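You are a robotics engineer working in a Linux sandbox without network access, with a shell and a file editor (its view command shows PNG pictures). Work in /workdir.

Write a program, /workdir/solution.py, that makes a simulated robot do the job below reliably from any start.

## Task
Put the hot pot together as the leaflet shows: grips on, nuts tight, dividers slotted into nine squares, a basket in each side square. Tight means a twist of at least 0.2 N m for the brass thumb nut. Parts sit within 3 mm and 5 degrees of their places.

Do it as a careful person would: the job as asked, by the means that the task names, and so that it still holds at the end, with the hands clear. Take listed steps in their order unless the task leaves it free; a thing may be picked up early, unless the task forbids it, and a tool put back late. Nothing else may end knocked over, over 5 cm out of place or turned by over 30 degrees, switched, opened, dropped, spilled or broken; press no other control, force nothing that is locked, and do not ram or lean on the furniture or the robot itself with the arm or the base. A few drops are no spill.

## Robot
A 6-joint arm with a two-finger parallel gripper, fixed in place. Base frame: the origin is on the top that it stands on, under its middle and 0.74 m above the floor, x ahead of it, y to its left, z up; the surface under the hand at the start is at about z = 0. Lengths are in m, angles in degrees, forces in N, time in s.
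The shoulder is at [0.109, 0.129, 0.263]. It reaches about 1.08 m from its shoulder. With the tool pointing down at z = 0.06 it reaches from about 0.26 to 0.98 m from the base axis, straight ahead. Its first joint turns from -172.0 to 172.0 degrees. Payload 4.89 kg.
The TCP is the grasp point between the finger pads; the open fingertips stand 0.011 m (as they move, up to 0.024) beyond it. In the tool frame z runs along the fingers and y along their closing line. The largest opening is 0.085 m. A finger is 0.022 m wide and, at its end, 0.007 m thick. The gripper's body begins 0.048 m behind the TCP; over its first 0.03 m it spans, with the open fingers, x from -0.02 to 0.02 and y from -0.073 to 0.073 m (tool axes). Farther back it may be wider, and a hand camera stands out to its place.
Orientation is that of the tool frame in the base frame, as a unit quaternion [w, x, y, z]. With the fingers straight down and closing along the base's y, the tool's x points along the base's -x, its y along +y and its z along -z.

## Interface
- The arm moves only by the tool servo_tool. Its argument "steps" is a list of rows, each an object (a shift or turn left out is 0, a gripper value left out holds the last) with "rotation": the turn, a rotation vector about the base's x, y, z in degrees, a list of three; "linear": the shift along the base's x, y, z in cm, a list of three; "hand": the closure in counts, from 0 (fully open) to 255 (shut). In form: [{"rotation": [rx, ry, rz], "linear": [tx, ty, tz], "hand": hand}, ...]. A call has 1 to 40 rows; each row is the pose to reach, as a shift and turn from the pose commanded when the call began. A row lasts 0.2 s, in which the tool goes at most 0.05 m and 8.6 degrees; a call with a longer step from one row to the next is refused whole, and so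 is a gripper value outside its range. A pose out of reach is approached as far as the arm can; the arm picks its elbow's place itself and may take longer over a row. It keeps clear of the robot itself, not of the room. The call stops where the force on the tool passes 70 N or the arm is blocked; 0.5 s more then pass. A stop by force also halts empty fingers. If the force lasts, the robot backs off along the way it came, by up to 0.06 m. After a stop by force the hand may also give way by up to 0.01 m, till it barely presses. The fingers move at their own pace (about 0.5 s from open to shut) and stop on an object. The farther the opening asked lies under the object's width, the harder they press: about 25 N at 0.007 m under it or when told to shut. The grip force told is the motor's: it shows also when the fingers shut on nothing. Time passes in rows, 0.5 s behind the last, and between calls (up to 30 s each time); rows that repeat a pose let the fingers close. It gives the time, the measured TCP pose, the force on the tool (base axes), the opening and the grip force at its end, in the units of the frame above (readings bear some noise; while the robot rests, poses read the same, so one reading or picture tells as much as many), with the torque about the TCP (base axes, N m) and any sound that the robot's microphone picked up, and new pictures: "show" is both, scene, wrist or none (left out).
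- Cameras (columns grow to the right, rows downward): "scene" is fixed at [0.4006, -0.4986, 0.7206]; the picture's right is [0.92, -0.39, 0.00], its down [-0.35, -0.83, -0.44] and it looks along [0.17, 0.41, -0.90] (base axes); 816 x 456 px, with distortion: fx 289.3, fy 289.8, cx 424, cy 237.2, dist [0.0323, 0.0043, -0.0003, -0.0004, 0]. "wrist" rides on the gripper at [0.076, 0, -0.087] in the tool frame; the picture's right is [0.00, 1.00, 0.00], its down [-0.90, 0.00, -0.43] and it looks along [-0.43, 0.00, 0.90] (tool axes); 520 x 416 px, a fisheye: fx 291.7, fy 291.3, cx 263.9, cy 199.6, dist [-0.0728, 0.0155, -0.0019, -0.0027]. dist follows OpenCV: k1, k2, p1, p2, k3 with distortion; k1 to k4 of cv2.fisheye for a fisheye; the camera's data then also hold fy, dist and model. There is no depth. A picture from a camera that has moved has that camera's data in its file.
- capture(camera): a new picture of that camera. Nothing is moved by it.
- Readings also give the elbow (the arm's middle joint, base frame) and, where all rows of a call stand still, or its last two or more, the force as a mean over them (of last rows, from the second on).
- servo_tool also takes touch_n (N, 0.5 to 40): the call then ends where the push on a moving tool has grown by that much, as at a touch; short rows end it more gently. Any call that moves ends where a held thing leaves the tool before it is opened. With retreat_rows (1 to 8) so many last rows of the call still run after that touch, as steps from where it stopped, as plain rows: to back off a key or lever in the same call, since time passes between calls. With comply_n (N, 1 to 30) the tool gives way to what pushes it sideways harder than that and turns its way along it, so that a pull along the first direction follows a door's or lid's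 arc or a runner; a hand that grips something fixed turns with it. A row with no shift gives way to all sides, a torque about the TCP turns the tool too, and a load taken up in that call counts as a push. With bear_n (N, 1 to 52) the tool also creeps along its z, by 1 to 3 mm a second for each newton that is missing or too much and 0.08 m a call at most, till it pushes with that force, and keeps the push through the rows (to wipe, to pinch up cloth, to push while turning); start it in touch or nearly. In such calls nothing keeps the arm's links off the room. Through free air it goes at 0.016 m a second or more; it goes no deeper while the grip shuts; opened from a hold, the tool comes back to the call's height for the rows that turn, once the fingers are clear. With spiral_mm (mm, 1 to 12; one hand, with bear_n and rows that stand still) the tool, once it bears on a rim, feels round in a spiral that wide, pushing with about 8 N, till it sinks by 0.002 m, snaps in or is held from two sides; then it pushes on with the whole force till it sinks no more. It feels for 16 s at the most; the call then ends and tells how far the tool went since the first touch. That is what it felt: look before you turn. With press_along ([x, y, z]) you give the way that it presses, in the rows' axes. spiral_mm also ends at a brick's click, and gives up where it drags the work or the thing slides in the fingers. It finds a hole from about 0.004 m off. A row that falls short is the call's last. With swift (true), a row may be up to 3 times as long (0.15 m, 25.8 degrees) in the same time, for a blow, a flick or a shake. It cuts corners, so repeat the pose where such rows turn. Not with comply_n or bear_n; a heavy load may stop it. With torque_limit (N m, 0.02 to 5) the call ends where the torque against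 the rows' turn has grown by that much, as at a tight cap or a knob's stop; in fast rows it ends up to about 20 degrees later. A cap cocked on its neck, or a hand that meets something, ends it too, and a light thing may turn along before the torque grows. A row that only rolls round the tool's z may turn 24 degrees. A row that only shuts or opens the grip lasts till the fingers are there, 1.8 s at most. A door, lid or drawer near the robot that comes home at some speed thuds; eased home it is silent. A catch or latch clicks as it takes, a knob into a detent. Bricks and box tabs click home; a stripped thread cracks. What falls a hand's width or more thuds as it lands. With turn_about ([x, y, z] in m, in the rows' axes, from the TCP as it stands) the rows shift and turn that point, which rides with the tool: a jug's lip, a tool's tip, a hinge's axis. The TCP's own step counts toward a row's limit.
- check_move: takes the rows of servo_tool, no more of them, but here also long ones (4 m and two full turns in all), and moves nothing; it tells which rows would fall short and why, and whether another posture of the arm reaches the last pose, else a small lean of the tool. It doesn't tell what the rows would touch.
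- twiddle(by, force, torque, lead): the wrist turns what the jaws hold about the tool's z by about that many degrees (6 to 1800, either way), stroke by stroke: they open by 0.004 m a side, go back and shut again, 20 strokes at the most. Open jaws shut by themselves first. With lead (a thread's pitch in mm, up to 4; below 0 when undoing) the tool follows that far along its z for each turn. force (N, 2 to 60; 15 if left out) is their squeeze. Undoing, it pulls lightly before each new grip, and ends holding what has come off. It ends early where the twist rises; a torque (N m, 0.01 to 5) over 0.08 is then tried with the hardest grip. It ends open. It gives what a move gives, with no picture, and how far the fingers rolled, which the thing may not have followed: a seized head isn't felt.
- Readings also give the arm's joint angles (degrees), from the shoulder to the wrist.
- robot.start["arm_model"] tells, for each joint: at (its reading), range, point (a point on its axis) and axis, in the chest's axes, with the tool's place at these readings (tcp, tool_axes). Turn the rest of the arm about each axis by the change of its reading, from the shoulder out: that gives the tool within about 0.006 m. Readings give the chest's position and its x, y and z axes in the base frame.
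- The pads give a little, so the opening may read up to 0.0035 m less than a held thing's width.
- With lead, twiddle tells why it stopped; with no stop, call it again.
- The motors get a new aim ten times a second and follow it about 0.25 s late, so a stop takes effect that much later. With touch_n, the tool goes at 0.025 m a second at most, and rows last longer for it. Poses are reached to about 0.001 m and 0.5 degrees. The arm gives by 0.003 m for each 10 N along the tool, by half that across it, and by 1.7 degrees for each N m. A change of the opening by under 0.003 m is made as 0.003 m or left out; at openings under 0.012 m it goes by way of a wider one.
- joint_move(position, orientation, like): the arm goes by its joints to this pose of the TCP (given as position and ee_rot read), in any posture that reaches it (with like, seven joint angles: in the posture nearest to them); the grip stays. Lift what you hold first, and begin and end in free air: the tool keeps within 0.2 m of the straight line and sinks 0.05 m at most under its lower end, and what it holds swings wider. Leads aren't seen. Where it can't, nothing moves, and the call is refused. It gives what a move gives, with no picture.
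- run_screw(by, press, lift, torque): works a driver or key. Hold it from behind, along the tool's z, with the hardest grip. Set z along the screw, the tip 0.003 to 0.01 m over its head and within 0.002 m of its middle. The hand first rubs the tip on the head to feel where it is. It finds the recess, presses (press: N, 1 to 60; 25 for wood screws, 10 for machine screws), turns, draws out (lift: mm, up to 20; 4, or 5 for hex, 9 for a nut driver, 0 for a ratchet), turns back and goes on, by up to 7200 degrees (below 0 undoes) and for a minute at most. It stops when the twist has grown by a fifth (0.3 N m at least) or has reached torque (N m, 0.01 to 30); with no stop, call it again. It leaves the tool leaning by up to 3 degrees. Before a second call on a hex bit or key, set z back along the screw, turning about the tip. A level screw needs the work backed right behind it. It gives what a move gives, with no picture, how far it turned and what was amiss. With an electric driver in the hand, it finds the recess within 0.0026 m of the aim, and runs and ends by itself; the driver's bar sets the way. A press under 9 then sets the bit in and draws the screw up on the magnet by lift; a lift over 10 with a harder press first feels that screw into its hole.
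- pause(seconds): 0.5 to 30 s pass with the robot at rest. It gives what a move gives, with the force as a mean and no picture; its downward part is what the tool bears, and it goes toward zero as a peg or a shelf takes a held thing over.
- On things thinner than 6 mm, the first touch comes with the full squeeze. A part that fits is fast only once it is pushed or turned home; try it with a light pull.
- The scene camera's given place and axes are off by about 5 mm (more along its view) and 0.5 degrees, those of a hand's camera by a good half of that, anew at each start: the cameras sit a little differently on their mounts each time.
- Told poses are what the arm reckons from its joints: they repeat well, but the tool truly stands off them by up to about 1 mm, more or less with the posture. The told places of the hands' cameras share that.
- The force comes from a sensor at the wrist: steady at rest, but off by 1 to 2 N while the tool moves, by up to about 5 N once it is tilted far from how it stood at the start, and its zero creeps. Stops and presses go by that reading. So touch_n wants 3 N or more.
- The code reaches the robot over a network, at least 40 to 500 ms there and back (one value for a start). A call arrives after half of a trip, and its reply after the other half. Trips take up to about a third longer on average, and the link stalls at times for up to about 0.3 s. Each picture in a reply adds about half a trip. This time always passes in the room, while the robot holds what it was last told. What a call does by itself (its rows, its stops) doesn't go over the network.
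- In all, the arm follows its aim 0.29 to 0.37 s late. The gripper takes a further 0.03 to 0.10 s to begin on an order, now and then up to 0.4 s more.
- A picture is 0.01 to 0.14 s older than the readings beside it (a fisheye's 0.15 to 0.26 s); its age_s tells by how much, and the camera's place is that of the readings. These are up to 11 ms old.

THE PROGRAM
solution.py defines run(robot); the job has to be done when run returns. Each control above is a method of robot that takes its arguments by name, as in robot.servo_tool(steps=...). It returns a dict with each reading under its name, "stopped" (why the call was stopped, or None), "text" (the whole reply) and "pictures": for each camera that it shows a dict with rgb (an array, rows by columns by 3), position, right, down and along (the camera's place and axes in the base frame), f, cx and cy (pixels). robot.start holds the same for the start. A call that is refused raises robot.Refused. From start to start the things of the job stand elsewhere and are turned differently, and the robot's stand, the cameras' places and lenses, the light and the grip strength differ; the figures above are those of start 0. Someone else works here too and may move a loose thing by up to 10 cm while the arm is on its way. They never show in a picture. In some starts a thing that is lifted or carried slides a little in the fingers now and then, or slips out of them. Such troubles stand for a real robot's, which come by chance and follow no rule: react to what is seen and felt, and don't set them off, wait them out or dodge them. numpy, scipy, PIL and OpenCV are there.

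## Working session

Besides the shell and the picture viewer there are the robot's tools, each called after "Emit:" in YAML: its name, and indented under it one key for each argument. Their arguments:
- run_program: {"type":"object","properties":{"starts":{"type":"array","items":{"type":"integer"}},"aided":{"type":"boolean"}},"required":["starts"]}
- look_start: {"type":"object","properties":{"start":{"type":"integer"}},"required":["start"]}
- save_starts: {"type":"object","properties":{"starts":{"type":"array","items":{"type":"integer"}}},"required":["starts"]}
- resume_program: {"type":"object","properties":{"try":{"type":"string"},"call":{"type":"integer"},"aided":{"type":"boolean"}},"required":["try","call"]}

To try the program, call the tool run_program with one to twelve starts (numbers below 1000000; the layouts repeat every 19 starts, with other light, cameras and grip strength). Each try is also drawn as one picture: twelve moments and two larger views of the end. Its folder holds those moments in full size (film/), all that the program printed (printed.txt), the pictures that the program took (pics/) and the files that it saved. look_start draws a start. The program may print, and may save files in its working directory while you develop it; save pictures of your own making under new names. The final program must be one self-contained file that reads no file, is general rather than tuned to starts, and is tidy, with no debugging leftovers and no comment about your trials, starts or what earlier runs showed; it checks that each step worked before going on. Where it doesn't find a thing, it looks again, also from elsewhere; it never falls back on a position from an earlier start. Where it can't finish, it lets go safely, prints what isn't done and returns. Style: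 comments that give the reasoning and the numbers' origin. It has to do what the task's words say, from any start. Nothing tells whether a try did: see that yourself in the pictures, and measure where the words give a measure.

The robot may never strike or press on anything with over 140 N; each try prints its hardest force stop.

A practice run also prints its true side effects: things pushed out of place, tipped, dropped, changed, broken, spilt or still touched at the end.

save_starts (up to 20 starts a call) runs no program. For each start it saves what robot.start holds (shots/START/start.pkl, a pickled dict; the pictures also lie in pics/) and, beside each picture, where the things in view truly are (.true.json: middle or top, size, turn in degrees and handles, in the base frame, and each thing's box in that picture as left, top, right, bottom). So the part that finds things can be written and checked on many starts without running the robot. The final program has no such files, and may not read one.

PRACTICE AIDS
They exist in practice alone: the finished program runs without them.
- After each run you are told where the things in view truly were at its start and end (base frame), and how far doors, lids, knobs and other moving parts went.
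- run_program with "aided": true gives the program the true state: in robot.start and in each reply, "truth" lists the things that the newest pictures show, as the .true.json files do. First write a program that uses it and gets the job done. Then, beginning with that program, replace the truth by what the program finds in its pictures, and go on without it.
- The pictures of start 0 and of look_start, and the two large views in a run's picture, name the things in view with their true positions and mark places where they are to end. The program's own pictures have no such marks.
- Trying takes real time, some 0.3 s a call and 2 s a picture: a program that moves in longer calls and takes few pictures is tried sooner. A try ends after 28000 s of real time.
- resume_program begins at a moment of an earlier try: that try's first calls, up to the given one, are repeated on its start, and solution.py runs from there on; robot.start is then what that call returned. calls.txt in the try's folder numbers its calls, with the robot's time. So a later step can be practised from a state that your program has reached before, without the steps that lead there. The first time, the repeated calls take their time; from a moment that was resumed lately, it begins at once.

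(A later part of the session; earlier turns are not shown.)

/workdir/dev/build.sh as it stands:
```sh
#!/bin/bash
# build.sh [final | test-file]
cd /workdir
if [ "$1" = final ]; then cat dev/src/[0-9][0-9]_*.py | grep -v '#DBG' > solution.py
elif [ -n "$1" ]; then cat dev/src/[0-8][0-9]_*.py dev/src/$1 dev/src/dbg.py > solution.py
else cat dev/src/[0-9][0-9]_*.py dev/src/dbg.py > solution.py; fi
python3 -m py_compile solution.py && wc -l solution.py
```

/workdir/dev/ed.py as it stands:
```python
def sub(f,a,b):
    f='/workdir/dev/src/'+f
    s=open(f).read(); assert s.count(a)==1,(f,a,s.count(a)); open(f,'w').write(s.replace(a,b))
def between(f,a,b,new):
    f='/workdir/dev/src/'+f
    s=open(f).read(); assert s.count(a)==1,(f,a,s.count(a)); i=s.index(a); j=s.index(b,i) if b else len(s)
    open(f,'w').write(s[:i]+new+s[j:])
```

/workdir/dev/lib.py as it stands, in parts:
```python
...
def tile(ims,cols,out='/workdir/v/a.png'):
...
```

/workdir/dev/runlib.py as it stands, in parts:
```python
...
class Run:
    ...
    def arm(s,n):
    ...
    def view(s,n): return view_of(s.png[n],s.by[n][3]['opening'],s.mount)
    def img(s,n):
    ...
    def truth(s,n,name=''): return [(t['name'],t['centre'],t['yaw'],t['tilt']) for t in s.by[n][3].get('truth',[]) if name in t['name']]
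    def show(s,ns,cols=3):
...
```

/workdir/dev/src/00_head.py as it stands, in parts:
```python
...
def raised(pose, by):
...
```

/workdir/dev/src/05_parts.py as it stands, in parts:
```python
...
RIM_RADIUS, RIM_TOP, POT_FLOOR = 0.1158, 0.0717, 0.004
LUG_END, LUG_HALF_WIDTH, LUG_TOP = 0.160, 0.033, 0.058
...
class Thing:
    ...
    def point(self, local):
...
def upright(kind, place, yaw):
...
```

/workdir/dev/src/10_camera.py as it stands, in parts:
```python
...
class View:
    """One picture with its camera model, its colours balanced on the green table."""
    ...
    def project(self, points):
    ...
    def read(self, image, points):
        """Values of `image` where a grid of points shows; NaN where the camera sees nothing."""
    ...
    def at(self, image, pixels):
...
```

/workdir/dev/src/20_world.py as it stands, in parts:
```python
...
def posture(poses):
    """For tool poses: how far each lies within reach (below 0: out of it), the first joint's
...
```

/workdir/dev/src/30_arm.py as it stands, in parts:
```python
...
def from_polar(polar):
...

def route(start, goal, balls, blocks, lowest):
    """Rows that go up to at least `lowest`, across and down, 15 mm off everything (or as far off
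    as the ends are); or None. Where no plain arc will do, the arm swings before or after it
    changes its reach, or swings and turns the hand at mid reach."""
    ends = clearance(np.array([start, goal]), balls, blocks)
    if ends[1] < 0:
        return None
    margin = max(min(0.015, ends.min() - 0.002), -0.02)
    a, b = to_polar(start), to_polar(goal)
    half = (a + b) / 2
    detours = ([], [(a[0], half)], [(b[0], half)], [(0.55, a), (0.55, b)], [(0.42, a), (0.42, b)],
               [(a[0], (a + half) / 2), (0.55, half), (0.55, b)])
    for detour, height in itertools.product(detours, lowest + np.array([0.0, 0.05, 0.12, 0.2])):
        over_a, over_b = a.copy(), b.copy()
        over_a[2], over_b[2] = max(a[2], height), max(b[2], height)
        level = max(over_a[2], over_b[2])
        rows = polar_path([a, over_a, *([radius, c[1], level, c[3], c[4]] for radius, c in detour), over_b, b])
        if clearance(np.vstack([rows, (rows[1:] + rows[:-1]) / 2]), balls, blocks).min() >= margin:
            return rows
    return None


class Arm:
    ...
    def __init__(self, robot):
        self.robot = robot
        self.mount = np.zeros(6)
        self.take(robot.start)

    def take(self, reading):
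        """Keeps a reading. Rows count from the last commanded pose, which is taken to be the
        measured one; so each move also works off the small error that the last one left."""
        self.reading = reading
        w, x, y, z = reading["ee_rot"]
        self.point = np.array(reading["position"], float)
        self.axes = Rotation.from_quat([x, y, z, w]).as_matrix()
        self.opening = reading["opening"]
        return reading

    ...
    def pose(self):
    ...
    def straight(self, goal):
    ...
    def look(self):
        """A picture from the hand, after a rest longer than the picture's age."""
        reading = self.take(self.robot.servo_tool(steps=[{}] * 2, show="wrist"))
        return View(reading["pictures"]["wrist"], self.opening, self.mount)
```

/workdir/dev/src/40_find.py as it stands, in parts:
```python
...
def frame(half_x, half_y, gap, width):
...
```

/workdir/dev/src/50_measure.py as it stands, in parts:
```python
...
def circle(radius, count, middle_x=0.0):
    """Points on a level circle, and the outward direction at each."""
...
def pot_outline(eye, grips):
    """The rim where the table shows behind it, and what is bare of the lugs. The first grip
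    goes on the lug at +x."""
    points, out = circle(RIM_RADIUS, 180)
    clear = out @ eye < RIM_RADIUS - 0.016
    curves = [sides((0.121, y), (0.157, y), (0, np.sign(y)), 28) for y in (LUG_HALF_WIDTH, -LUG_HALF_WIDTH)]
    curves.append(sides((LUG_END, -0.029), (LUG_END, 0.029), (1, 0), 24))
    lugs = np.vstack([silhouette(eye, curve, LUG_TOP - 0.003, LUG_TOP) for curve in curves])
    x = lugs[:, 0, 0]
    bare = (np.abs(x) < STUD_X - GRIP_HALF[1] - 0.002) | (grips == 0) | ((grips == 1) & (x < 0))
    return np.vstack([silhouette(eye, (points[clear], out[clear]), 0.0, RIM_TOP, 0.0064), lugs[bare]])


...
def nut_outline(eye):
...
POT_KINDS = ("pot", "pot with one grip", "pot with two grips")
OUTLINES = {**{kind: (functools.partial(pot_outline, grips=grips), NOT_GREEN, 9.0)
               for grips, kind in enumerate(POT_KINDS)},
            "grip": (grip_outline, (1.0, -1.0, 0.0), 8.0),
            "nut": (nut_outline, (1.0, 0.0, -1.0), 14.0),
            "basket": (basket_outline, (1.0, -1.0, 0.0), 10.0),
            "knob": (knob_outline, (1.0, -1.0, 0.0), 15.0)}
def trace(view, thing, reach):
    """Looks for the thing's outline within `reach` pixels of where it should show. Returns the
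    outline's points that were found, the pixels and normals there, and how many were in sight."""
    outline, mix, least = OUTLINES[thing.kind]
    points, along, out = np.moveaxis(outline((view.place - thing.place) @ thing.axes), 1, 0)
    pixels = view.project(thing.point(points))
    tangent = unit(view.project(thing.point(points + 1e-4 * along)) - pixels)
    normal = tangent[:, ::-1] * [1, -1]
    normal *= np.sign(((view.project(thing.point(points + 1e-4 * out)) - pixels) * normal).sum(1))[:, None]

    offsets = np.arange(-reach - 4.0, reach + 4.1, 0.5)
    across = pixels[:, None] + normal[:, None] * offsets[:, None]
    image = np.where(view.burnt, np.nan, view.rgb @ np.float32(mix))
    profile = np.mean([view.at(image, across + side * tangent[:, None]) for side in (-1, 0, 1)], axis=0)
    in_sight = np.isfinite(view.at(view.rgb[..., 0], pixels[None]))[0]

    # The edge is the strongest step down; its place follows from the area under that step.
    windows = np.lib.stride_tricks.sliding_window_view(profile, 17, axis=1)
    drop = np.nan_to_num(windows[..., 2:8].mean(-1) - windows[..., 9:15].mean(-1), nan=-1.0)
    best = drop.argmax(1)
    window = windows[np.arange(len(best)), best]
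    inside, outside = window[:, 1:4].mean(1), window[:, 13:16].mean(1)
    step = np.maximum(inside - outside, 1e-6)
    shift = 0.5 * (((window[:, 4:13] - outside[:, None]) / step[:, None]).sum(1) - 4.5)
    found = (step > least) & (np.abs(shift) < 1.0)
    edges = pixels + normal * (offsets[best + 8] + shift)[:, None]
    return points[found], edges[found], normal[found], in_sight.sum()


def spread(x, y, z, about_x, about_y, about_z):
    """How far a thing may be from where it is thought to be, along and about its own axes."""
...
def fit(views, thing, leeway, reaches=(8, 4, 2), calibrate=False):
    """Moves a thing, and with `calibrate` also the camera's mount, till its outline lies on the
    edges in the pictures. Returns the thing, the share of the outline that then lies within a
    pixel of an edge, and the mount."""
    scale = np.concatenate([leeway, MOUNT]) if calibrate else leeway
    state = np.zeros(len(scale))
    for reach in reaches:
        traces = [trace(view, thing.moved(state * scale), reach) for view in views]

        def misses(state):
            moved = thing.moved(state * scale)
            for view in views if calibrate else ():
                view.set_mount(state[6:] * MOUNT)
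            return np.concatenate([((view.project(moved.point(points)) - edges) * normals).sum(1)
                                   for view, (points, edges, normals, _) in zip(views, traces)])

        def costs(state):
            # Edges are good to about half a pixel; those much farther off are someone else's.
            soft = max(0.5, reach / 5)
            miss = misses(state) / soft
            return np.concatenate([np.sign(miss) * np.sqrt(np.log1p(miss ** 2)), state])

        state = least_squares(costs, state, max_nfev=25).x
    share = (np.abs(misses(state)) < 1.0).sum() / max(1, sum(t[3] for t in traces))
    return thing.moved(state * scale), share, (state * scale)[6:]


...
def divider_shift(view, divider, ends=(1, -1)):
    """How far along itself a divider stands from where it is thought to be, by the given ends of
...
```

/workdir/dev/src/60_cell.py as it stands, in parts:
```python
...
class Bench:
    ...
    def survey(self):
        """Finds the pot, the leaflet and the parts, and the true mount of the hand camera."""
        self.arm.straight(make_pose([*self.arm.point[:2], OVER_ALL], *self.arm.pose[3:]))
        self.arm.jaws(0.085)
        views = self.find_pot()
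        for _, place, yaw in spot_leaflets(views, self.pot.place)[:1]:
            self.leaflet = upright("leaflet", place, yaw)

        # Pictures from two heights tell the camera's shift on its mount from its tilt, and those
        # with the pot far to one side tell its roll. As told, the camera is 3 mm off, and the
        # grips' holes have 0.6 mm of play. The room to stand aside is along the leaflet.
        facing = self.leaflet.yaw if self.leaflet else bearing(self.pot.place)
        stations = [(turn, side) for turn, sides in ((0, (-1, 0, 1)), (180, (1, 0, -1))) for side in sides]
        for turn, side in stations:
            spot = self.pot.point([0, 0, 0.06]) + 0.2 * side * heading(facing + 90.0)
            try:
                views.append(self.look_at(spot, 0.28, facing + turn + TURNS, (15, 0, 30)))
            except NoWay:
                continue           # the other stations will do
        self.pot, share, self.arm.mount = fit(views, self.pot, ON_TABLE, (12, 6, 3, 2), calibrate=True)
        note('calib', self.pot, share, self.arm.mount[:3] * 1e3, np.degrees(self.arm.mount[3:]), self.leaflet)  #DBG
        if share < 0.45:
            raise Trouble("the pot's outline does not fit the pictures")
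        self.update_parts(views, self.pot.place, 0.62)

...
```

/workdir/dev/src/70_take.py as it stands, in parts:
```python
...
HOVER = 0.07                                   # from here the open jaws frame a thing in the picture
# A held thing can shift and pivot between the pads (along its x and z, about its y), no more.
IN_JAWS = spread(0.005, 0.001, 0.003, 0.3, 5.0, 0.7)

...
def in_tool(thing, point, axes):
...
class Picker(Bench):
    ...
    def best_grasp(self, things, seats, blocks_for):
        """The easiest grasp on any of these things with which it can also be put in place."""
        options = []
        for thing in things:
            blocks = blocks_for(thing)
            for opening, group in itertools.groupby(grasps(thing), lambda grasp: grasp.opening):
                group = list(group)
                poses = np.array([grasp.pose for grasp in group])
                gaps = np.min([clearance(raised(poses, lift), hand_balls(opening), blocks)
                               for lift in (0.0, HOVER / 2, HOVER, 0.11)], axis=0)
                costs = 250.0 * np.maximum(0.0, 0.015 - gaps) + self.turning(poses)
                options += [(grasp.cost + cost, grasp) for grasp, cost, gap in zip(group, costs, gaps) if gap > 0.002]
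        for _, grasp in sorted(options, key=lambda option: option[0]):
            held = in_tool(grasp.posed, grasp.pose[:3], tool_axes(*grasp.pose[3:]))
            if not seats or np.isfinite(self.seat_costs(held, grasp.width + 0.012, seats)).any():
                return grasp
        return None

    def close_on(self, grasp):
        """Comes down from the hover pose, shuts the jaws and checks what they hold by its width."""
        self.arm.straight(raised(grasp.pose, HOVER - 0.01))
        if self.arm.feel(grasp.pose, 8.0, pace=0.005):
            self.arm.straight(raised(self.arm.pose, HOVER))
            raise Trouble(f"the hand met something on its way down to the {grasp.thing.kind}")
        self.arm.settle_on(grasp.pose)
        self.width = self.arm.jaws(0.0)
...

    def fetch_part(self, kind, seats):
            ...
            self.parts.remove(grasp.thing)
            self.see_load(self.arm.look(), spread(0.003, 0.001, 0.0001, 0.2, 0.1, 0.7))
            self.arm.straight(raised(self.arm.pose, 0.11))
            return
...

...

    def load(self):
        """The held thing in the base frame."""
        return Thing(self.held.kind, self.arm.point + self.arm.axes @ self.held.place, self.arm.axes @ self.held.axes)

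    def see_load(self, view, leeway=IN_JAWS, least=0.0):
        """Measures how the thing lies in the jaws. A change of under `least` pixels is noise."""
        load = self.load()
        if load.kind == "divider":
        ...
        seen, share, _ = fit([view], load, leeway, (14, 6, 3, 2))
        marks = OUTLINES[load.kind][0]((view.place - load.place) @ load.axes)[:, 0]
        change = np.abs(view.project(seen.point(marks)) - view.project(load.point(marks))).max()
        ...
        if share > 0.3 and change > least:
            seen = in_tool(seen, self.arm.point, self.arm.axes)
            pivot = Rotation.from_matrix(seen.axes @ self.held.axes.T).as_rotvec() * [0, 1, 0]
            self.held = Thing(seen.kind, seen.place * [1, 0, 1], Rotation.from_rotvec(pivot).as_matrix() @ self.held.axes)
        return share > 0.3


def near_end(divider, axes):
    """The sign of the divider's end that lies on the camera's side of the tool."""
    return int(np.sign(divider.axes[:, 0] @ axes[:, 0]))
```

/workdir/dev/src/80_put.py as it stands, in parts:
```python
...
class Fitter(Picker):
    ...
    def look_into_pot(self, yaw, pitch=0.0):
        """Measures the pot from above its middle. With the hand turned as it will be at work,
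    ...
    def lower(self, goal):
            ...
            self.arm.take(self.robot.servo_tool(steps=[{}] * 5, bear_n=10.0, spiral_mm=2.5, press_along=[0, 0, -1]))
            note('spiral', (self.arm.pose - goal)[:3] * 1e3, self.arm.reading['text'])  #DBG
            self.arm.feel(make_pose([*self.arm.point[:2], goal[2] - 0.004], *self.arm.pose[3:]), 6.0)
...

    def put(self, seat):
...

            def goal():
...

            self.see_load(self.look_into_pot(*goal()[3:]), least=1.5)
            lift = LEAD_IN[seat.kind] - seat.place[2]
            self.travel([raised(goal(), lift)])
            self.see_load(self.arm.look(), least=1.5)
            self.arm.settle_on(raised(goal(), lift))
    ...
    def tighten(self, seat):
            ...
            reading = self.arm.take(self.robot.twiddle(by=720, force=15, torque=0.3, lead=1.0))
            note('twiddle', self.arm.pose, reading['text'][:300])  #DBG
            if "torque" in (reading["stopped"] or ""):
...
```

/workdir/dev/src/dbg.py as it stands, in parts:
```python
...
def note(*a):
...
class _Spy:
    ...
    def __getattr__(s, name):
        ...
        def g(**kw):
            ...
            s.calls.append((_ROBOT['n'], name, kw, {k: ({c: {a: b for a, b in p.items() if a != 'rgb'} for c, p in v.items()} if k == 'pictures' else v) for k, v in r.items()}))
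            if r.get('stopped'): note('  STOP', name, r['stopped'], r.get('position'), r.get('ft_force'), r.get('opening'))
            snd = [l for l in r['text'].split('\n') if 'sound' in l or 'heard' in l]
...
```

```bash
cd /workdir; python3 - <<'E'
exec(open('/workdir/dev/ed.py').read())
sub('30_arm.py','''        self.mount = np.zeros(6)
''','''        self.mount = np.zeros(6)
        self.bias = np.zeros(3)
        self.sightings = []
''')
sub('30_arm.py','self.point = np.array(reading["position"], float)','self.point = np.array(reading["position"], float) - self.bias')
sub('30_arm.py','''        return View(reading["pictures"]["wrist"], self.opening, self.mount)
''','''        view = View(reading["pictures"]["wrist"], self.opening, self.mount)
        self.sightings.append((view.told_axes, reading["position"] - view.told_place))
        return view

    def find_bias(self):
        """The told places of the tool and of its camera disagree by up to a millimetre, the same
        way all over the table. Pictures taken all ways round tell that from the fixed step
        between the two; from here on the tool is read in the camera's terms."""
        design = np.vstack([np.hstack([axes, np.eye(3)[:, :2]]) for axes, _ in self.sightings])
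        steps = np.concatenate([step for _, step in self.sightings])
        self.bias[:2] = np.linalg.lstsq(design, steps, rcond=None)[0][3:]
        self.take(self.reading)
''')
sub('60_cell.py','''        if share < 0.45:
''','''        self.arm.find_bias()
        note('bias', self.arm.bias * 1e3)  #DBG
        if share < 0.45:
''')
sub('30_arm.py','''        over_a, over_b = a.copy(), b.copy()
        over_a[2], over_b[2] = max(a[2], height), max(b[2], height)
''','''        over_a, over_b = above(a, height), above(b, height)
''')
sub('30_arm.py','''def route(''','''def above(polar, height):
    """A polar pose raised to `height`, and drawn in as far as the arm's reach then calls for."""
    if polar[2] >= height:
        return polar
    options = np.array([[polar[0] - inward, polar[1], height, *polar[3:]] for inward in np.arange(0.0, 0.1, 0.01)])
    return options[np.argmax(posture(from_polar(options))[0] > 0.002)]


def route(''')
between('70_take.py','        marks = OUTLINES[load.kind]','\n\ndef near_end','''        seen = in_tool(seen, self.arm.point, self.arm.axes)
        pivot = Rotation.from_matrix(seen.axes @ self.held.axes.T).as_rotvec() * [0, 1, 0]
        held = Thing(seen.kind, seen.place * [1, 0, 1], Rotation.from_rotvec(pivot).as_matrix() @ self.held.axes)
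        marks = OUTLINES[load.kind][0]((view.place - load.place) @ load.axes)[:, 0]
        change = np.abs(view.project(self.load(held).point(marks)) - view.project(load.point(marks))).max()
        note('load', (seen.place - self.held.place) * 1e3, np.degrees(pivot[1]), share, change)  #DBG
        if share > 0.3 and change > least:
            self.held = held
        return share > 0.3
''')
sub('70_take.py','''    def load(self):
        """The held thing in the base frame."""
        return Thing(self.held.kind, self.arm.point + self.arm.axes @ self.held.place, self.arm.axes @ self.held.axes)
''','''    def load(self, held):
        """A held thing in the base frame."""
        return Thing(held.kind, self.arm.point + self.arm.axes @ held.place, self.arm.axes @ held.axes)
''')
sub('70_take.py','load = self.load()','load = self.load(self.held)')
sub('70_take.py','''        self.arm.straight(raised(grasp.pose, HOVER - 0.01))
''','')
sub('70_take.py','for lift in (0.0, HOVER / 2, HOVER, 0.11)','for lift in (0.0, HOVER / 2, HOVER, 0.13)')
E
dev/build.sh
```

```text
1349 solution.py
```

Emit:
run_program:
  starts: [3]
  aided: true

```text
start 3: the program ran to its end; ended at 331 s after 148 calls; force stops 0; side effects: pot nut is still touched; picture: runs/015_start3/film.png
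truly, at the start (base frame, m): hot pot middle [0.303, -0.489, 0.042], turned -93.0 degrees; divider middle [0.279, -0.131, 0.039], turned -3.0 degrees; divider middle [0.277, -0.171, 0.039], turned -3.0 degrees; divider middle [0.275, -0.211, 0.039], turned -3.0 degrees; divider middle [0.273, -0.251, 0.039], turned -3.0 degrees; dipping basket middle [0.47, -0.878, 0.055], turned -160.0 degrees; dipping basket middle [0.059, -0.72, 0.055], turned 114.0 degrees; dipping basket middle [0.402, -0.712, 0.055], turned 48.0 degrees; dipping basket middle [0.224, -0.769, 0.055], turned 94.0 degrees; wooden grip middle [0.12, -0.596, 0.007], turned 59.0 degrees; wooden grip middle [0.338, -0.981, 0.007], turned -143.0 degrees; brass thumb nut middle [0.178, -0.879, 0.007], turned 33.0 degrees; brass thumb nut middle [0.358, -0.872, 0.007], turned 176.0 degrees; leaflet middle [0.583, -0.55, 0.133], turned -83.0 degrees
truly, at the end (base frame, m): hot pot middle [0.302, -0.488, 0.042], turned -92.0 degrees; divider middle [0.279, -0.131, 0.039], turned -3.0 degrees; divider middle [0.277, -0.171, 0.039], turned -3.0 degrees; divider middle [0.275, -0.211, 0.039], turned -3.0 degrees; divider middle [0.273, -0.251, 0.039], turned -3.0 degrees; dipping basket middle [0.47, -0.878, 0.055], turned -160.0 degrees; dipping basket middle [0.059, -0.72, 0.055], turned 114.0 degrees; dipping basket middle [0.402, -0.712, 0.055], turned 48.0 degrees; dipping basket middle [0.224, -0.769, 0.055], turned 94.0 degrees; wooden grip middle [0.309, -0.342, 0.065], turned 88.0 degrees; wooden grip middle [0.296, -0.633, 0.065], turned -93.0 degrees; brass thumb nut middle [0.348, -0.478, 0.197], turned 58.0 degrees; brass thumb nut middle [0.358, -0.872, 0.007], turned 176.0 degrees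; leaflet middle [0.583, -0.55, 0.133], turned -83.0 degrees; divider rack middle [0.276, -0.191, 0.014], turned -93.0 degrees
a nut: the nut does not go into its place
a nut: the arm has no free way there
a nut: the arm has no free way there
```

```bash
cd /workdir; grep -v -e '^ft_\|^mean\|^elbow\|^chest\|^joint\|^grip_f\|^ee_rot\|^position\|^opening\|spot \|rack rack' runs/015_start3/log.txt | cut -c1-260 | sed 's/the force on the tool changed.*tool got/touch/'
```

```text
[0 0] == the survey
[12 28.0] pot 0.6875 0.6313
[25 55.8] calib pot[303.6,-490.2,-0.0 yaw 87.15 tilt 0.0,-0.0] 0.6898 [-0.3  -2.99 -2.85] [-0.2526  0.0077  0.0256] leaflet[490.0,-565.0,0.0 yaw 6.00 tilt 0.0,0.0]
[25 55.8] bias [-0.2648  0.644   0.    ]
[25 55.8] == a grip
[30 70.4] hover grip[119.9,-596.8,-0.0 yaw -211.47 tilt -0.0,-0.0] 0.875 [ 0.2982 -0.6801 -0.0179]
[32 75.8] grasp grip[119.9,-596.8,-0.0 yaw -211.47 tilt 0.0,0.0] 0 0 0.0282 [   0.12   -0.6     0.03 -211.43    0.03]
[33 76.8] load [-0.1569  0.291   0.0148] 0.01789 1 0.3802
[36 82.3] pot pot[303.5,-490.2,0.0 yaw 87.20 tilt 0.0,-0.0] 0.6503 [-0.1604 -0.0477  0.0115]
[36 82.3] load [ 0.1867  0.1262 -0.0005] 0.08936 1 0.3661
[38 85.7] load [0.0478 0.4446 0.1211] 0.172 0.978 0.3324
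[43 96.2]   STOP servo_tool stopped in row 20: touch (0.3106 -0.3441 0.0862) (-0.8 0.5 0.8) 0.0282
[43 96.2] lowered [-0.0588 -0.354  -0.1148] (-0.8 0.5 0.8)
[45 99.3] == a grip
[51 117.7] hover grip[339.0,-981.7,0.0 yaw -232.71 tilt 0.0,0.0] 0.9844 [-0.65 -1.56  0.02]
[57 128.9] grasp grip[339.0,-981.7,0.0 yaw -232.71 tilt 0.0,0.0] 0 -30 0.0282 [   0.33   -0.97    0.03 -232.53  -29.86]
[58 129.9] load [ 0.0759  0.5609 -0.0113] -0.0008758 0.9783 0.1464
[61 136.8] pot pot with one grip[303.7,-490.3,0.1 yaw 87.16 tilt 0.0,-0.0] 0.8041 [ 0.2121 -0.054   0.1312]
[61 136.8] load [ 1.66  0.29 -1.21] 0.6442 0.4725 2.348
[63 140.4] load [-1.61  0.51  1.23] -0.9182 0.9022 2.171
[68 150.9]   STOP servo_tool stopped in row 20: touch (0.2869 -0.6347 0.0879) (0.2 -0.4 0.4) 0.0282
[68 150.9] lowered [-0.116   0.2762  0.0243] (0.2 -0.4 0.4)
[70 154.0] == a nut
[75 162.8] hover nut[178.6,-880.5,-0.0 yaw -194.31 tilt 0.0,0.0] 0.8375 [-1.0845 -0.3084 -0.0003]
[81 173.9] grasp nut[178.6,-880.5,-0.0 yaw 0.00 tilt 0.0,0.0] 165 0 0.0253 [   0.18   -0.88    0.03 -195.51    0.  ]
[82 175.0] load [-0.1134  0.4273 -0.0356] 0.00549 0.766 0.2572
[85 181.4] pot pot with two grips[303.4,-490.5,0.0 yaw 87.13 tilt 0.0,0.0] 0.4914 [-0.3394 -0.2386  0.018 ]
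[87 184.1] pot pot with two grips[303.5,-490.5,0.0 yaw 87.13 tilt 0.0,0.0] 0.5486 [ 0.1476 -0.0224  0.0174]
[87 184.1] load [ 3.61  0.43 -3.55] 3.242 0.8889 1.494
[89 187.5] load [ 3.42  0.56 -3.1 ] 3.554 0.8889 1.537
[94 194.8]   STOP servo_tool stopped in row 4: touch (0.3088 -0.344 0.1134) (-0.1 0.5 1.2) 0.0253
[94 194.8] lowered [-0.27  0.37  9.69] (-0.1 0.5 1.2)
[95 199.7]   STOP servo_tool stopped in row 5: it sank and bears again, or is held from two sides; the commanded pose is now the measured one (0.3111 -0.3432 0.1063) (-0.4 0.3 0.5) 0.0253
[95 199.7] spiral [2.03 1.17 2.59] clock: 199.7
the tool went since the first touch: [0.0024, 0.0008, -0.0069]
stopped in row 5: it sank and bears again, or is held from two sides; the commanded pose is now the measured one
[96 200.8]   STOP servo_tool stopped in row 3: touch (0.3111 -0.3432 0.1063) (-0.2 0.3 0.7) 0.0253
[96 200.8] lowered [2.03 1.17 2.59] (-0.2 0.3 0.7)
[99 205.6] pot pot with two grips[303.1,-489.6,-0.0 yaw 87.35 tilt 0.0,-0.0] 0.5172 [-0.3848  0.9011 -0.0105]
[99 205.6] load [ 1.12  0.34 -1.51] 3.522 0.8889 1.802
[101 209.0] load [-0.0673  0.4159 -0.279 ] 0.5503 0.8889 0.7891
[106 216.3]   STOP servo_tool stopped in row 4: touch (0.3086 -0.3432 0.1128) (0.3 -0.4 1.1) 0.0253
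[106 216.3] lowered [ 0.14  0.18 10.4 ] (0.3 -0.4 1.1)
[107 223.1]   STOP servo_tool stopped in row 5: it sank and bears again, or is held from two sides; the commanded pose is now the measured one (0.3109 -0.3419 0.1054) (0.2 0.1 1.2) 0.0253
[107 223.1] spiral [2.44 1.48 3.  ] clock: 223.1
the tool went since the first touch: [0.0023, 0.0014, -0.0072]
stopped in row 5: it sank and bears again, or is held from two sides; the commanded pose is now the measured one
[108 224.3]   STOP servo_tool stopped in row 3: touch (0.3109 -0.3419 0.1054) (0 0.2 1.1) 0.0253
[108 224.3] lowered [2.44 1.48 3.  ] (0 0.2 1.1)
[111 229.1] pot pot with two grips[302.3,-488.7,-0.0 yaw 87.55 tilt 0.0,-0.0] 0.575 [-0.8422  0.8617 -0.0402]
[111 229.1] load [ 0.7442  0.2619 -1.1604] 3.971 0.9111 2.184
[113 232.5] load [-0.1806  0.3741  0.2685] -0.09407 0.9111 0.09291
[114 234.1]   STOP servo_tool stopped in row 5: touch (0.3078 -0.3429 0.1116) (-0.8 0.2 1.1) 0.0253
[114 234.1] lowered [-0.06 -0.57 10.17] (-0.8 0.2 1.1)
[115 251.3] spiral [ 2.24 -0.37  9.47] clock: 251.3
the tool went since the first touch: [0.0021, 0.0, -0.0007]
[116 252.4]   STOP servo_tool stopped in row 2: touch (0.31 -0.343 0.1109) (-0.5 1.3 1.4) 0.0253
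[116 252.4] lowered [ 2.14 -0.67  9.47] (-0.5 1.3 1.4)
[117 253.8] TROUBLE the nut does not go into its place
[120 258.2] pot pot with two grips[302.2,-489.0,-0.1 yaw 87.54 tilt 0.0,-0.0] 0.6056 [-0.0967 -0.2449 -0.0745]
[120 258.2] load [ 0.7224  0.4641 -0.9266] 3.883 0.9111 1.778
[122 261.7] load [ 0.9129  0.5374 -0.8839] 0.522 0.9111 0.4963
[127 268.9]   STOP servo_tool stopped in row 4: touch (0.3077 -0.3419 0.1111) (0.1 1.1 1.3) 0.0253
[127 268.9] lowered [-0.76  0.53 10.41] (0.1 1.1 1.3)
[128 286.2] spiral [1.44 0.43 9.91] clock: 286.2
the tool went since the first touch: [0.002, 0.0, -0.0006]
[129 287.3]   STOP servo_tool stopped in row 3: touch (0.3099 -0.3421 0.1106) (-1 0.9 1.3) 0.0253
[129 287.3] lowered [1.44 0.33 9.91] (-1 0.9 1.3)
[132 292.1] pot pot with two grips[302.4,-488.8,-0.0 yaw 87.89 tilt 0.0,-0.0] 0.587 [ 0.2058  0.2185 -0.0379]
[132 292.1] load [ 0.249   0.3408 -0.3596] 3.228 0.9111 1.566
[134 295.5] load [ 0.8439  0.4629 -0.53  ] 0.3802 0.8889 0.8604
[139 302.9]   STOP servo_tool stopped in row 4: touch (0.3089 -0.3418 0.1105) (0 0.2 1.1) 0.0253
[139 302.9] lowered [ 0.19  0.16 10.12] (0 0.2 1.1)
[140 320.1] spiral [1.89 0.06 9.72] clock: 320.1
the tool went since the first touch: [0.0017, 0.0004, -0.0005]
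[141 321.2]   STOP servo_tool stopped in row 3: touch (0.3104 -0.3417 0.1098) (-0.1 0.4 1) 0.0253
[141 321.2] lowered [1.69 0.26 9.42] (-0.1 0.4 1)
[144 326.0] pot pot with two grips[302.8,-488.8,-0.1 yaw 87.24 tilt 0.0,-0.0] 0.5852 [ 0.3467 -0.0249 -0.0852]
[144 326.0] load [ 1.0552  0.2206 -1.3567] 4.291 0.9111 1.802
[144 326.0] TROUBLE the arm has no free way there
[147 329.7] pot pot with two grips[302.8,-488.6,-0.0 yaw 87.07 tilt 0.0,-0.0] 0.6397 [ 0.0417  0.246  -0.0332]
[147 329.7] load [-1.1994  0.3557  1.3783] -0.2526 0.9333 0.5413
[147 329.7] TROUBLE the arm has no free way there
[148 330.9] cpu 12.39
```

```bash
cd /workdir; python3 - <<'E'
exec(open('/workdir/dev/runlib.py').read())
r=Run('3'); ims=[]
for n in (82,87,89,61,63):
    a=r.arm(n); a.point=a.point-[-0.26e-3,0.64e-3,0]; v=r.view(n); S=5
    x0,y0,w,h=(224,205,80,95) if n>80 else (214,160,100,190)
    if n<80: S=2.5
    im=cv2.resize(r.img(n)[y0:y0+h,x0:x0+w],None,fx=S,fy=S,interpolation=cv2.INTER_CUBIC)
    if n==82:
        t=upright('nut',[.1786,-.8805,0],a.pose[3]); held=in_tool(t,a.point,a.axes)
    if n>80:
        t=Thing('nut',a.point+a.axes@held.place,a.axes@held.axes)
        pts,edges,nor,_=trace(v,t,3)
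        for u in v.project(t.point(nut_outline((v.place-t.place)@t.axes)[:,0])): cv2.circle(im,tuple(np.round(((u-[x0,y0]+.5)*S-.5)*16).astype(int)),16,(255,255,0),-1,cv2.LINE_AA,4)
        for u in edges: cv2.circle(im,tuple(np.round(((u-[x0,y0]+.5)*S-.5)*16).astype(int)),24,(0,0,255),-1,cv2.LINE_AA,4)
    print(n,a.pose,r.truth(n,'nut' if n>80 else 'grip'))
    ims.append(im)
tile(ims,5)
E
```

```text
82 [   0.1786   -0.881     0.0292 -195.5149    0.    ] [('brass thumb nut', [0.178, -0.88, 0.007], 32.0, 0), ('brass thumb nut', [0.358, -0.872, 0.007], 176.0, 0)]
87 [   0.295    -0.4918    0.2239 -167.8259    0.0365] [('brass thumb nut', [0.294, -0.491, 0.202], 60.0, 0), ('brass thumb nut', [0.358, -0.872, 0.007], 176.0, 0)]
89 [   0.3112   -0.3448    0.1215 -167.8257   -0.1383] [('brass thumb nut', [0.311, -0.344, 0.099], 60.0, 1), ('brass thumb nut', [0.358, -0.872, 0.007], 176.0, 0)]
61 [   0.2134   -0.4855    0.1971 -182.9843  -30.2829] [('wooden grip', [0.31, -0.344, 0.065], 87.0, 0), ('wooden grip', [0.222, -0.486, 0.174], -93.0, 1)]
63 [   0.2868   -0.6358    0.1209 -182.7238  -29.4345] [('wooden grip', [0.31, -0.344, 0.065], 87.0, 0), ('wooden grip', [0.295, -0.636, 0.098], -93.0, 0)]
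```

View /workdir/v/a.png

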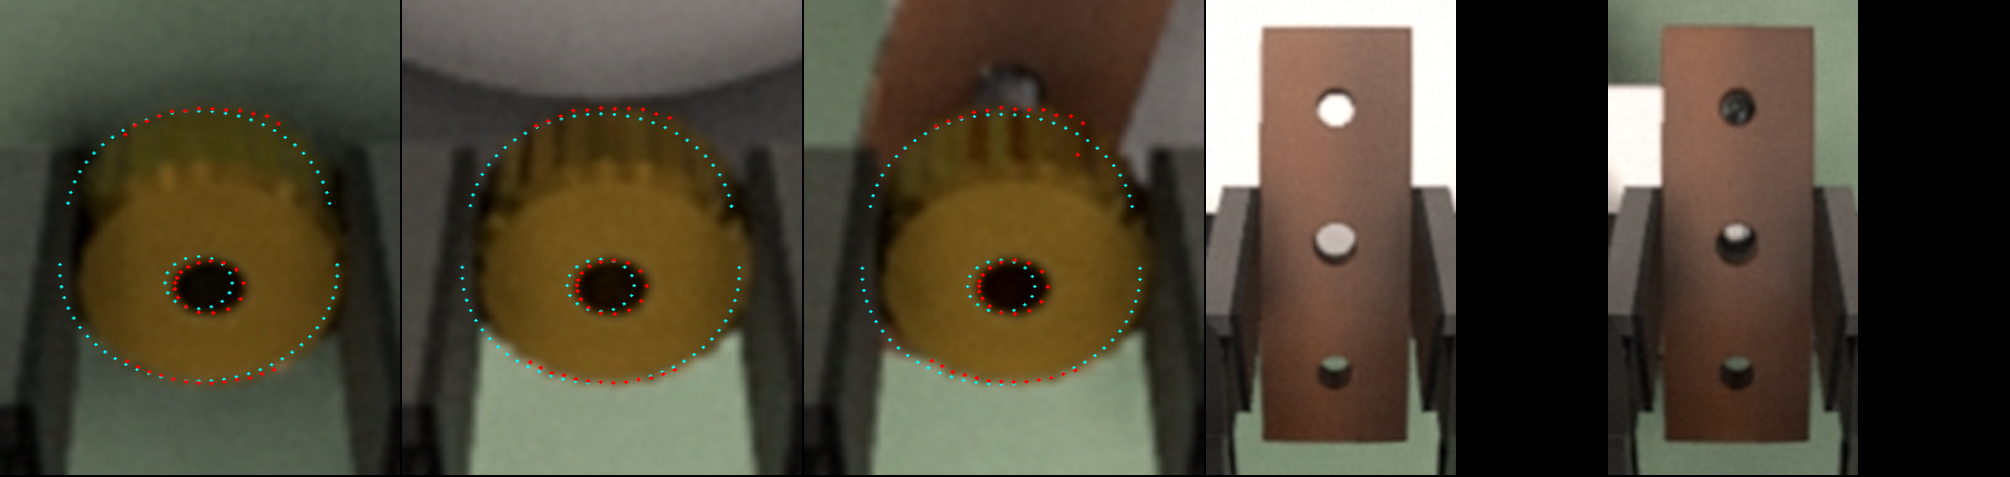

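```bash
cd /workdir; cat >> dev/runlib.py <<'E'
def drawfit(r,n,t,S=2,reach=3,box=(0,0,520,330)):
    v=r.view(n); x0,y0,w,h=box
    im=cv2.resize(r.img(n)[y0:y0+h,x0:x0+w],None,fx=S,fy=S,interpolation=cv2.INTER_CUBIC)
    pts,edges,nor,_=trace(v,t,reach)
    f=lambda u:tuple(np.round(((u-[x0,y0]+.5)*S-.5)*16).astype(int))
    for u in v.project(t.point(OUTLINES[t.kind][0]((v.place-t.place)@t.axes)[:,0])): cv2.circle(im,f(u),12,(255,255,0),-1,cv2.LINE_AA,4)
    miss=((v.project(t.point(pts))-edges)*nor).sum(1)
    for u,m in zip(edges,miss): cv2.circle(im,f(u),24,(0,0,255) if abs(m)<1 else (255,0,255),-1,cv2.LINE_AA,4)
    return im
E
python3 - <<'E'
exec(open('/workdir/dev/runlib.py').read())
r=Run('3')
tile([drawfit(r,85,upright(POT_KINDS[2],[.3034,-.4905,0],87.13),box=(50,0,420,330)),drawfit(r,36,upright('pot',[.3035,-.4902,0],87.2),box=(50,0,420,330))],2)
E
```

```text
(no output)
```

View /workdir/v/a.png

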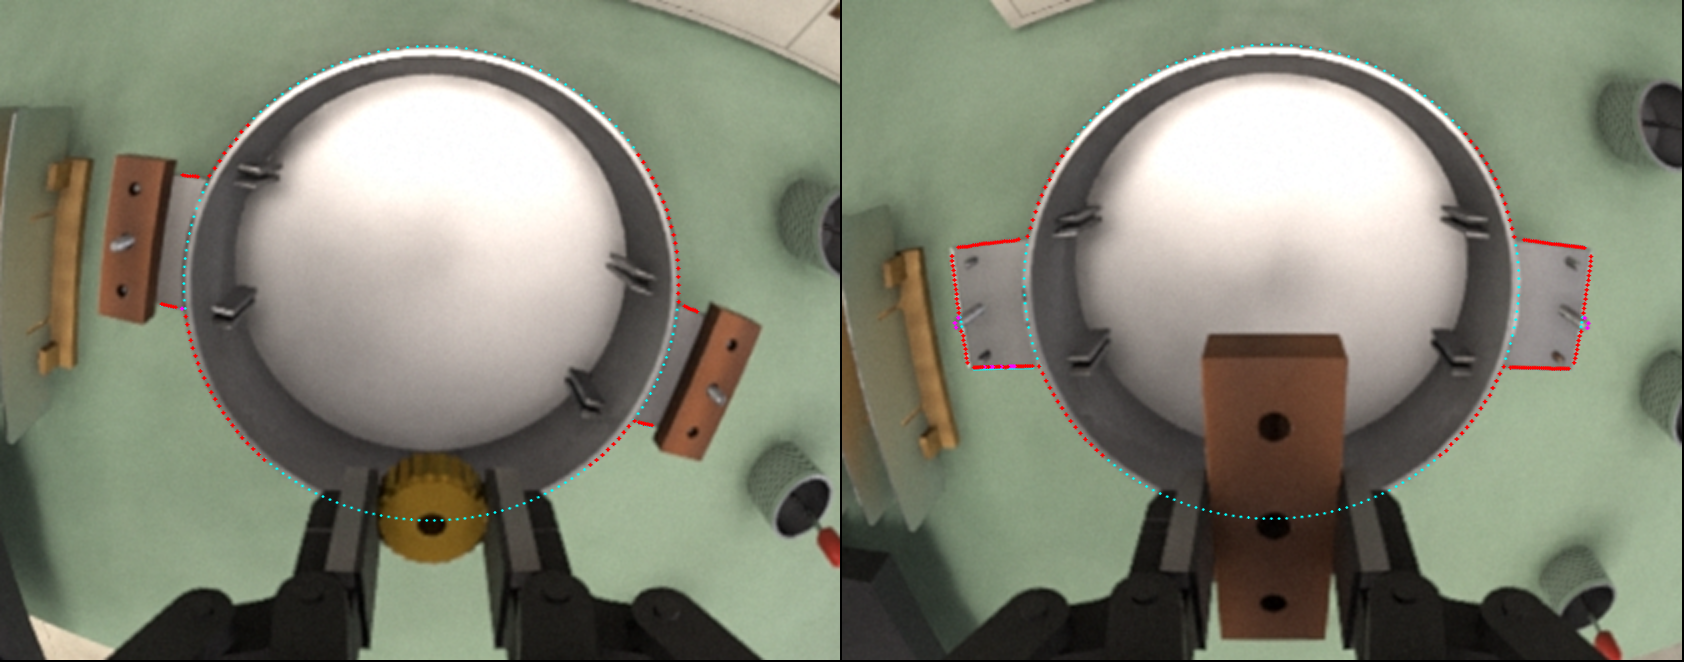

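```bash
cd /workdir; python3 - <<'E'
exec(open('/workdir/dev/ed.py').read())
sub('50_measure.py','clear = out @ eye < RIM_RADIUS - 0.016','clear = (out @ eye < RIM_RADIUS - 0.016) & (np.abs(points[:, 1]) > LUG_HALF_WIDTH)')
sub('50_measure.py','''    in_sight = np.isfinite(view.at(view.rgb[..., 0], pixels[None]))[0]
''','''    in_sight = np.isfinite(profile[:, np.abs(offsets) < 4.1]).all(1)
''')
sub('50_measure.py','''    share = (np.abs(misses(state)) < 1.0).sum() / max(1, sum(t[3] for t in traces))''','''    share = (np.abs(misses(state)) < 1.0).sum() / max(20, sum(t[3] for t in traces))''')
between('70_take.py','    def see_load(','\n\ndef near_end','''    def seen_in_jaws(self, view, leeway):
        """How the held thing lies by this picture, or None if it does not show."""
        load = self.load(self.held)
        if load.kind == "divider":
            end = near_end(load, self.arm.axes)
            shift, plain = divider_shift(view, load, ends=(end,))
            note('load', end * shift * 1e3, plain)  #DBG
            return self.held
        if abs(self.held.axes[1, 0]) > 0.7:                # held by its ends
            leeway = leeway[[1, 0, 2, 4, 3, 5]]
        seen, share, _ = fit([view], load, leeway, (14, 6, 3, 2))
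        seen = in_tool(seen, self.arm.point, self.arm.axes)
        pivot = Rotation.from_matrix(seen.axes @ self.held.axes.T).as_rotvec() * [0, 1, 0]
        note('load', seen.kind, (seen.place - self.held.place) * 1e3, np.degrees(pivot[1]), share)  #DBG
        if share < 0.35:
            return None
        return Thing(seen.kind, seen.place * [1, 0, 1], Rotation.from_rotvec(pivot).as_matrix() @ self.held.axes)

    def see_load(self, view):
        seen = self.seen_in_jaws(view, LEVEL_IN_JAWS)
        if not seen or np.linalg.norm(seen.place - self.held.place) > 0.0007:
            note('SLID')  #DBG
            self.held = self.seen_in_jaws(view, IN_JAWS) or self.held
''')
sub('70_take.py','''self.see_load(self.arm.look(), spread(0.003, 0.001, 0.0001, 0.2, 0.1, 0.7))''','''self.held = self.seen_in_jaws(self.arm.look(), LEVEL_IN_JAWS) or self.held''')
sub('70_take.py','''IN_JAWS = spread(0.005, 0.001, 0.003, 0.3, 5.0, 0.7)''','''IN_JAWS = spread(0.005, 0.001, 0.001, 0.3, 2.0, 0.7)
LEVEL_IN_JAWS = spread(0.005, 0.001, 0.00002, 0.2, 0.02, 0.7)''')
sub('80_put.py','self.see_load(self.look_into_pot(*goal()[3:]), least=1.5)','self.see_load(self.look_into_pot(*goal()[3:]))')
sub('80_put.py','self.see_load(self.arm.look(), least=1.5)','self.see_load(self.arm.look())')
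sub('80_put.py',"self.arm.reading['text'])  #DBG","[l for l in self.arm.reading['text'].split('\\n') if 'went' in l])  #DBG")
sub('80_put.py',"reading['text'][:300])  #DBG","[l for l in reading['text'].split('\\n')[12:]])  #DBG")
sub('dbg.py',"r['stopped'], r.get","r['stopped'].replace('the force on the tool changed by as much as was asked','touch').split('; the commanded')[0], r.get")
E
cat > dev/log.sh <<'E'
#!/bin/bash
# log.sh start [grep pattern]
d=$(ls -d /workdir/runs/*_start$1 | tail -1)
grep -v 'spot \|rack rack' $d/log.txt | grep -E "${2:-.}" | cut -c1-${3:-200}
E
chmod +x dev/log.sh; dev/build.sh
```

```text
1354 solution.py
```

Emit:
run_program:
  starts: [3,0]
  aided: true

```text
start 3: the program ran to its end; ended at 1334 s after 354 calls; force stops 0; side effects: none; picture: runs/016_start3/film.png
truly, at the start (base frame, m): hot pot middle [0.303, -0.489, 0.042], turned -93.0 degrees; divider middle [0.279, -0.131, 0.039], turned -3.0 degrees; divider middle [0.277, -0.171, 0.039], turned -3.0 degrees; divider middle [0.275, -0.211, 0.039], turned -3.0 degrees; divider middle [0.273, -0.251, 0.039], turned -3.0 degrees; dipping basket middle [0.47, -0.878, 0.055], turned -160.0 degrees; dipping basket middle [0.059, -0.72, 0.055], turned 114.0 degrees; dipping basket middle [0.402, -0.712, 0.055], turned 48.0 degrees; dipping basket middle [0.224, -0.769, 0.055], turned 94.0 degrees; wooden grip middle [0.12, -0.596, 0.007], turned 59.0 degrees; wooden grip middle [0.338, -0.981, 0.007], turned -143.0 degrees; brass thumb nut middle [0.178, -0.879, 0.007], turned 33.0 degrees; brass thumb nut middle [0.358, -0.872, 0.007], turned 176.0 degrees; leaflet middle [0.583, -0.55, 0.133], turned -83.0 degrees
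truly, at the end (base frame, m): hot pot middle [0.297, -0.485, 0.042], turned -96.0 degrees; divider middle [0.261, -0.482, 0.033], turned -96.0 degrees; divider middle [0.333, -0.489, 0.033], turned -96.0 degrees; divider middle [0.301, -0.449, 0.033], turned -6.0 degrees; divider middle [0.294, -0.522, 0.033], turned -6.0 degrees; dipping basket middle [0.369, -0.497, 0.059], turned -151.0 degrees; dipping basket middle [0.305, -0.412, 0.059], turned 138.0 degrees; dipping basket middle [0.291, -0.558, 0.059], turned 42.0 degrees; dipping basket middle [0.225, -0.478, 0.059], turned 104.0 degrees; wooden grip middle [0.311, -0.34, 0.065], turned 84.0 degrees; wooden grip middle [0.283, -0.63, 0.065], turned -96.0 degrees; brass thumb nut middle [0.311, -0.339, 0.079], turned 41.0 degrees; brass thumb nut middle [0.282, -0.63, 0.079], turned 148.0 degrees; leaflet middle [0.583, -0.55, 0.133], turned -83.0 degrees; divider rack middle [0.276, -0.191, 0.014], turned -93.0 degrees
a nut: the nut does not come tight

start 0: the program ran to its end; ended at 156 s after 65 calls; force stops 0; side effects: none; picture: runs/016_start0/film.png
truly, at the start (base frame, m): hot pot middle [0.58, -0.306, 0.042], turned -180.0 degrees; divider middle [0.918, -0.213, 0.039], turned -102.0 degrees; divider middle [0.879, -0.204, 0.039], turned -102.0 degrees; divider middle [0.839, -0.196, 0.039], turned -102.0 degrees; divider middle [0.8, -0.187, 0.039], turned -102.0 degrees; dipping basket middle [0.574, -0.111, 0.055], turned 140.0 degrees; dipping basket middle [0.094, -0.444, 0.055], turned -120.0 degrees; dipping basket middle [0.324, -0.289, 0.055], turned -45.0 degrees; dipping basket middle [0.225, -0.304, 0.055], turned 6.0 degrees; wooden grip middle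 [0.235, -0.521, 0.007], turned 116.0 degrees; wooden grip middle [0.415, -0.047, 0.007], turned 61.0 degrees; brass thumb nut middle [0.366, -0.424, 0.007], turned -165.0 degrees; brass thumb nut middle [0.283, -0.404, 0.007], turned -81.0 degrees
truly, at the end (base frame, m): hot pot middle [0.58, -0.306, 0.042], turned -180.0 degrees; divider middle [0.918, -0.213, 0.039], turned -102.0 degrees; divider middle [0.879, -0.204, 0.039], turned -102.0 degrees; divider middle [0.839, -0.196, 0.039], turned -102.0 degrees; divider middle [0.8, -0.187, 0.039], turned -102.0 degrees; dipping basket middle [0.574, -0.111, 0.055], turned 140.0 degrees; dipping basket middle [0.094, -0.444, 0.055], turned -120.0 degrees; dipping basket middle [0.324, -0.289, 0.055], turned -45.0 degrees; dipping basket middle [0.225, -0.304, 0.055], turned 6.0 degrees; wooden grip middle [0.726, -0.306, 0.065], turned -180.0 degrees; wooden grip middle [0.554, -0.306, 0.011], turned 32.0 degrees; brass thumb nut middle [0.366, -0.424, 0.007], turned -165.0 degrees; brass thumb nut middle [0.283, -0.404, 0.007], turned -81.0 degrees; leaflet middle [0.567, -0.599, 0.133], turned -175.0 degrees
a grip: a move ended early: stopped in row 6: the held thing left the tool; the commanded pose is now the measured one
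```

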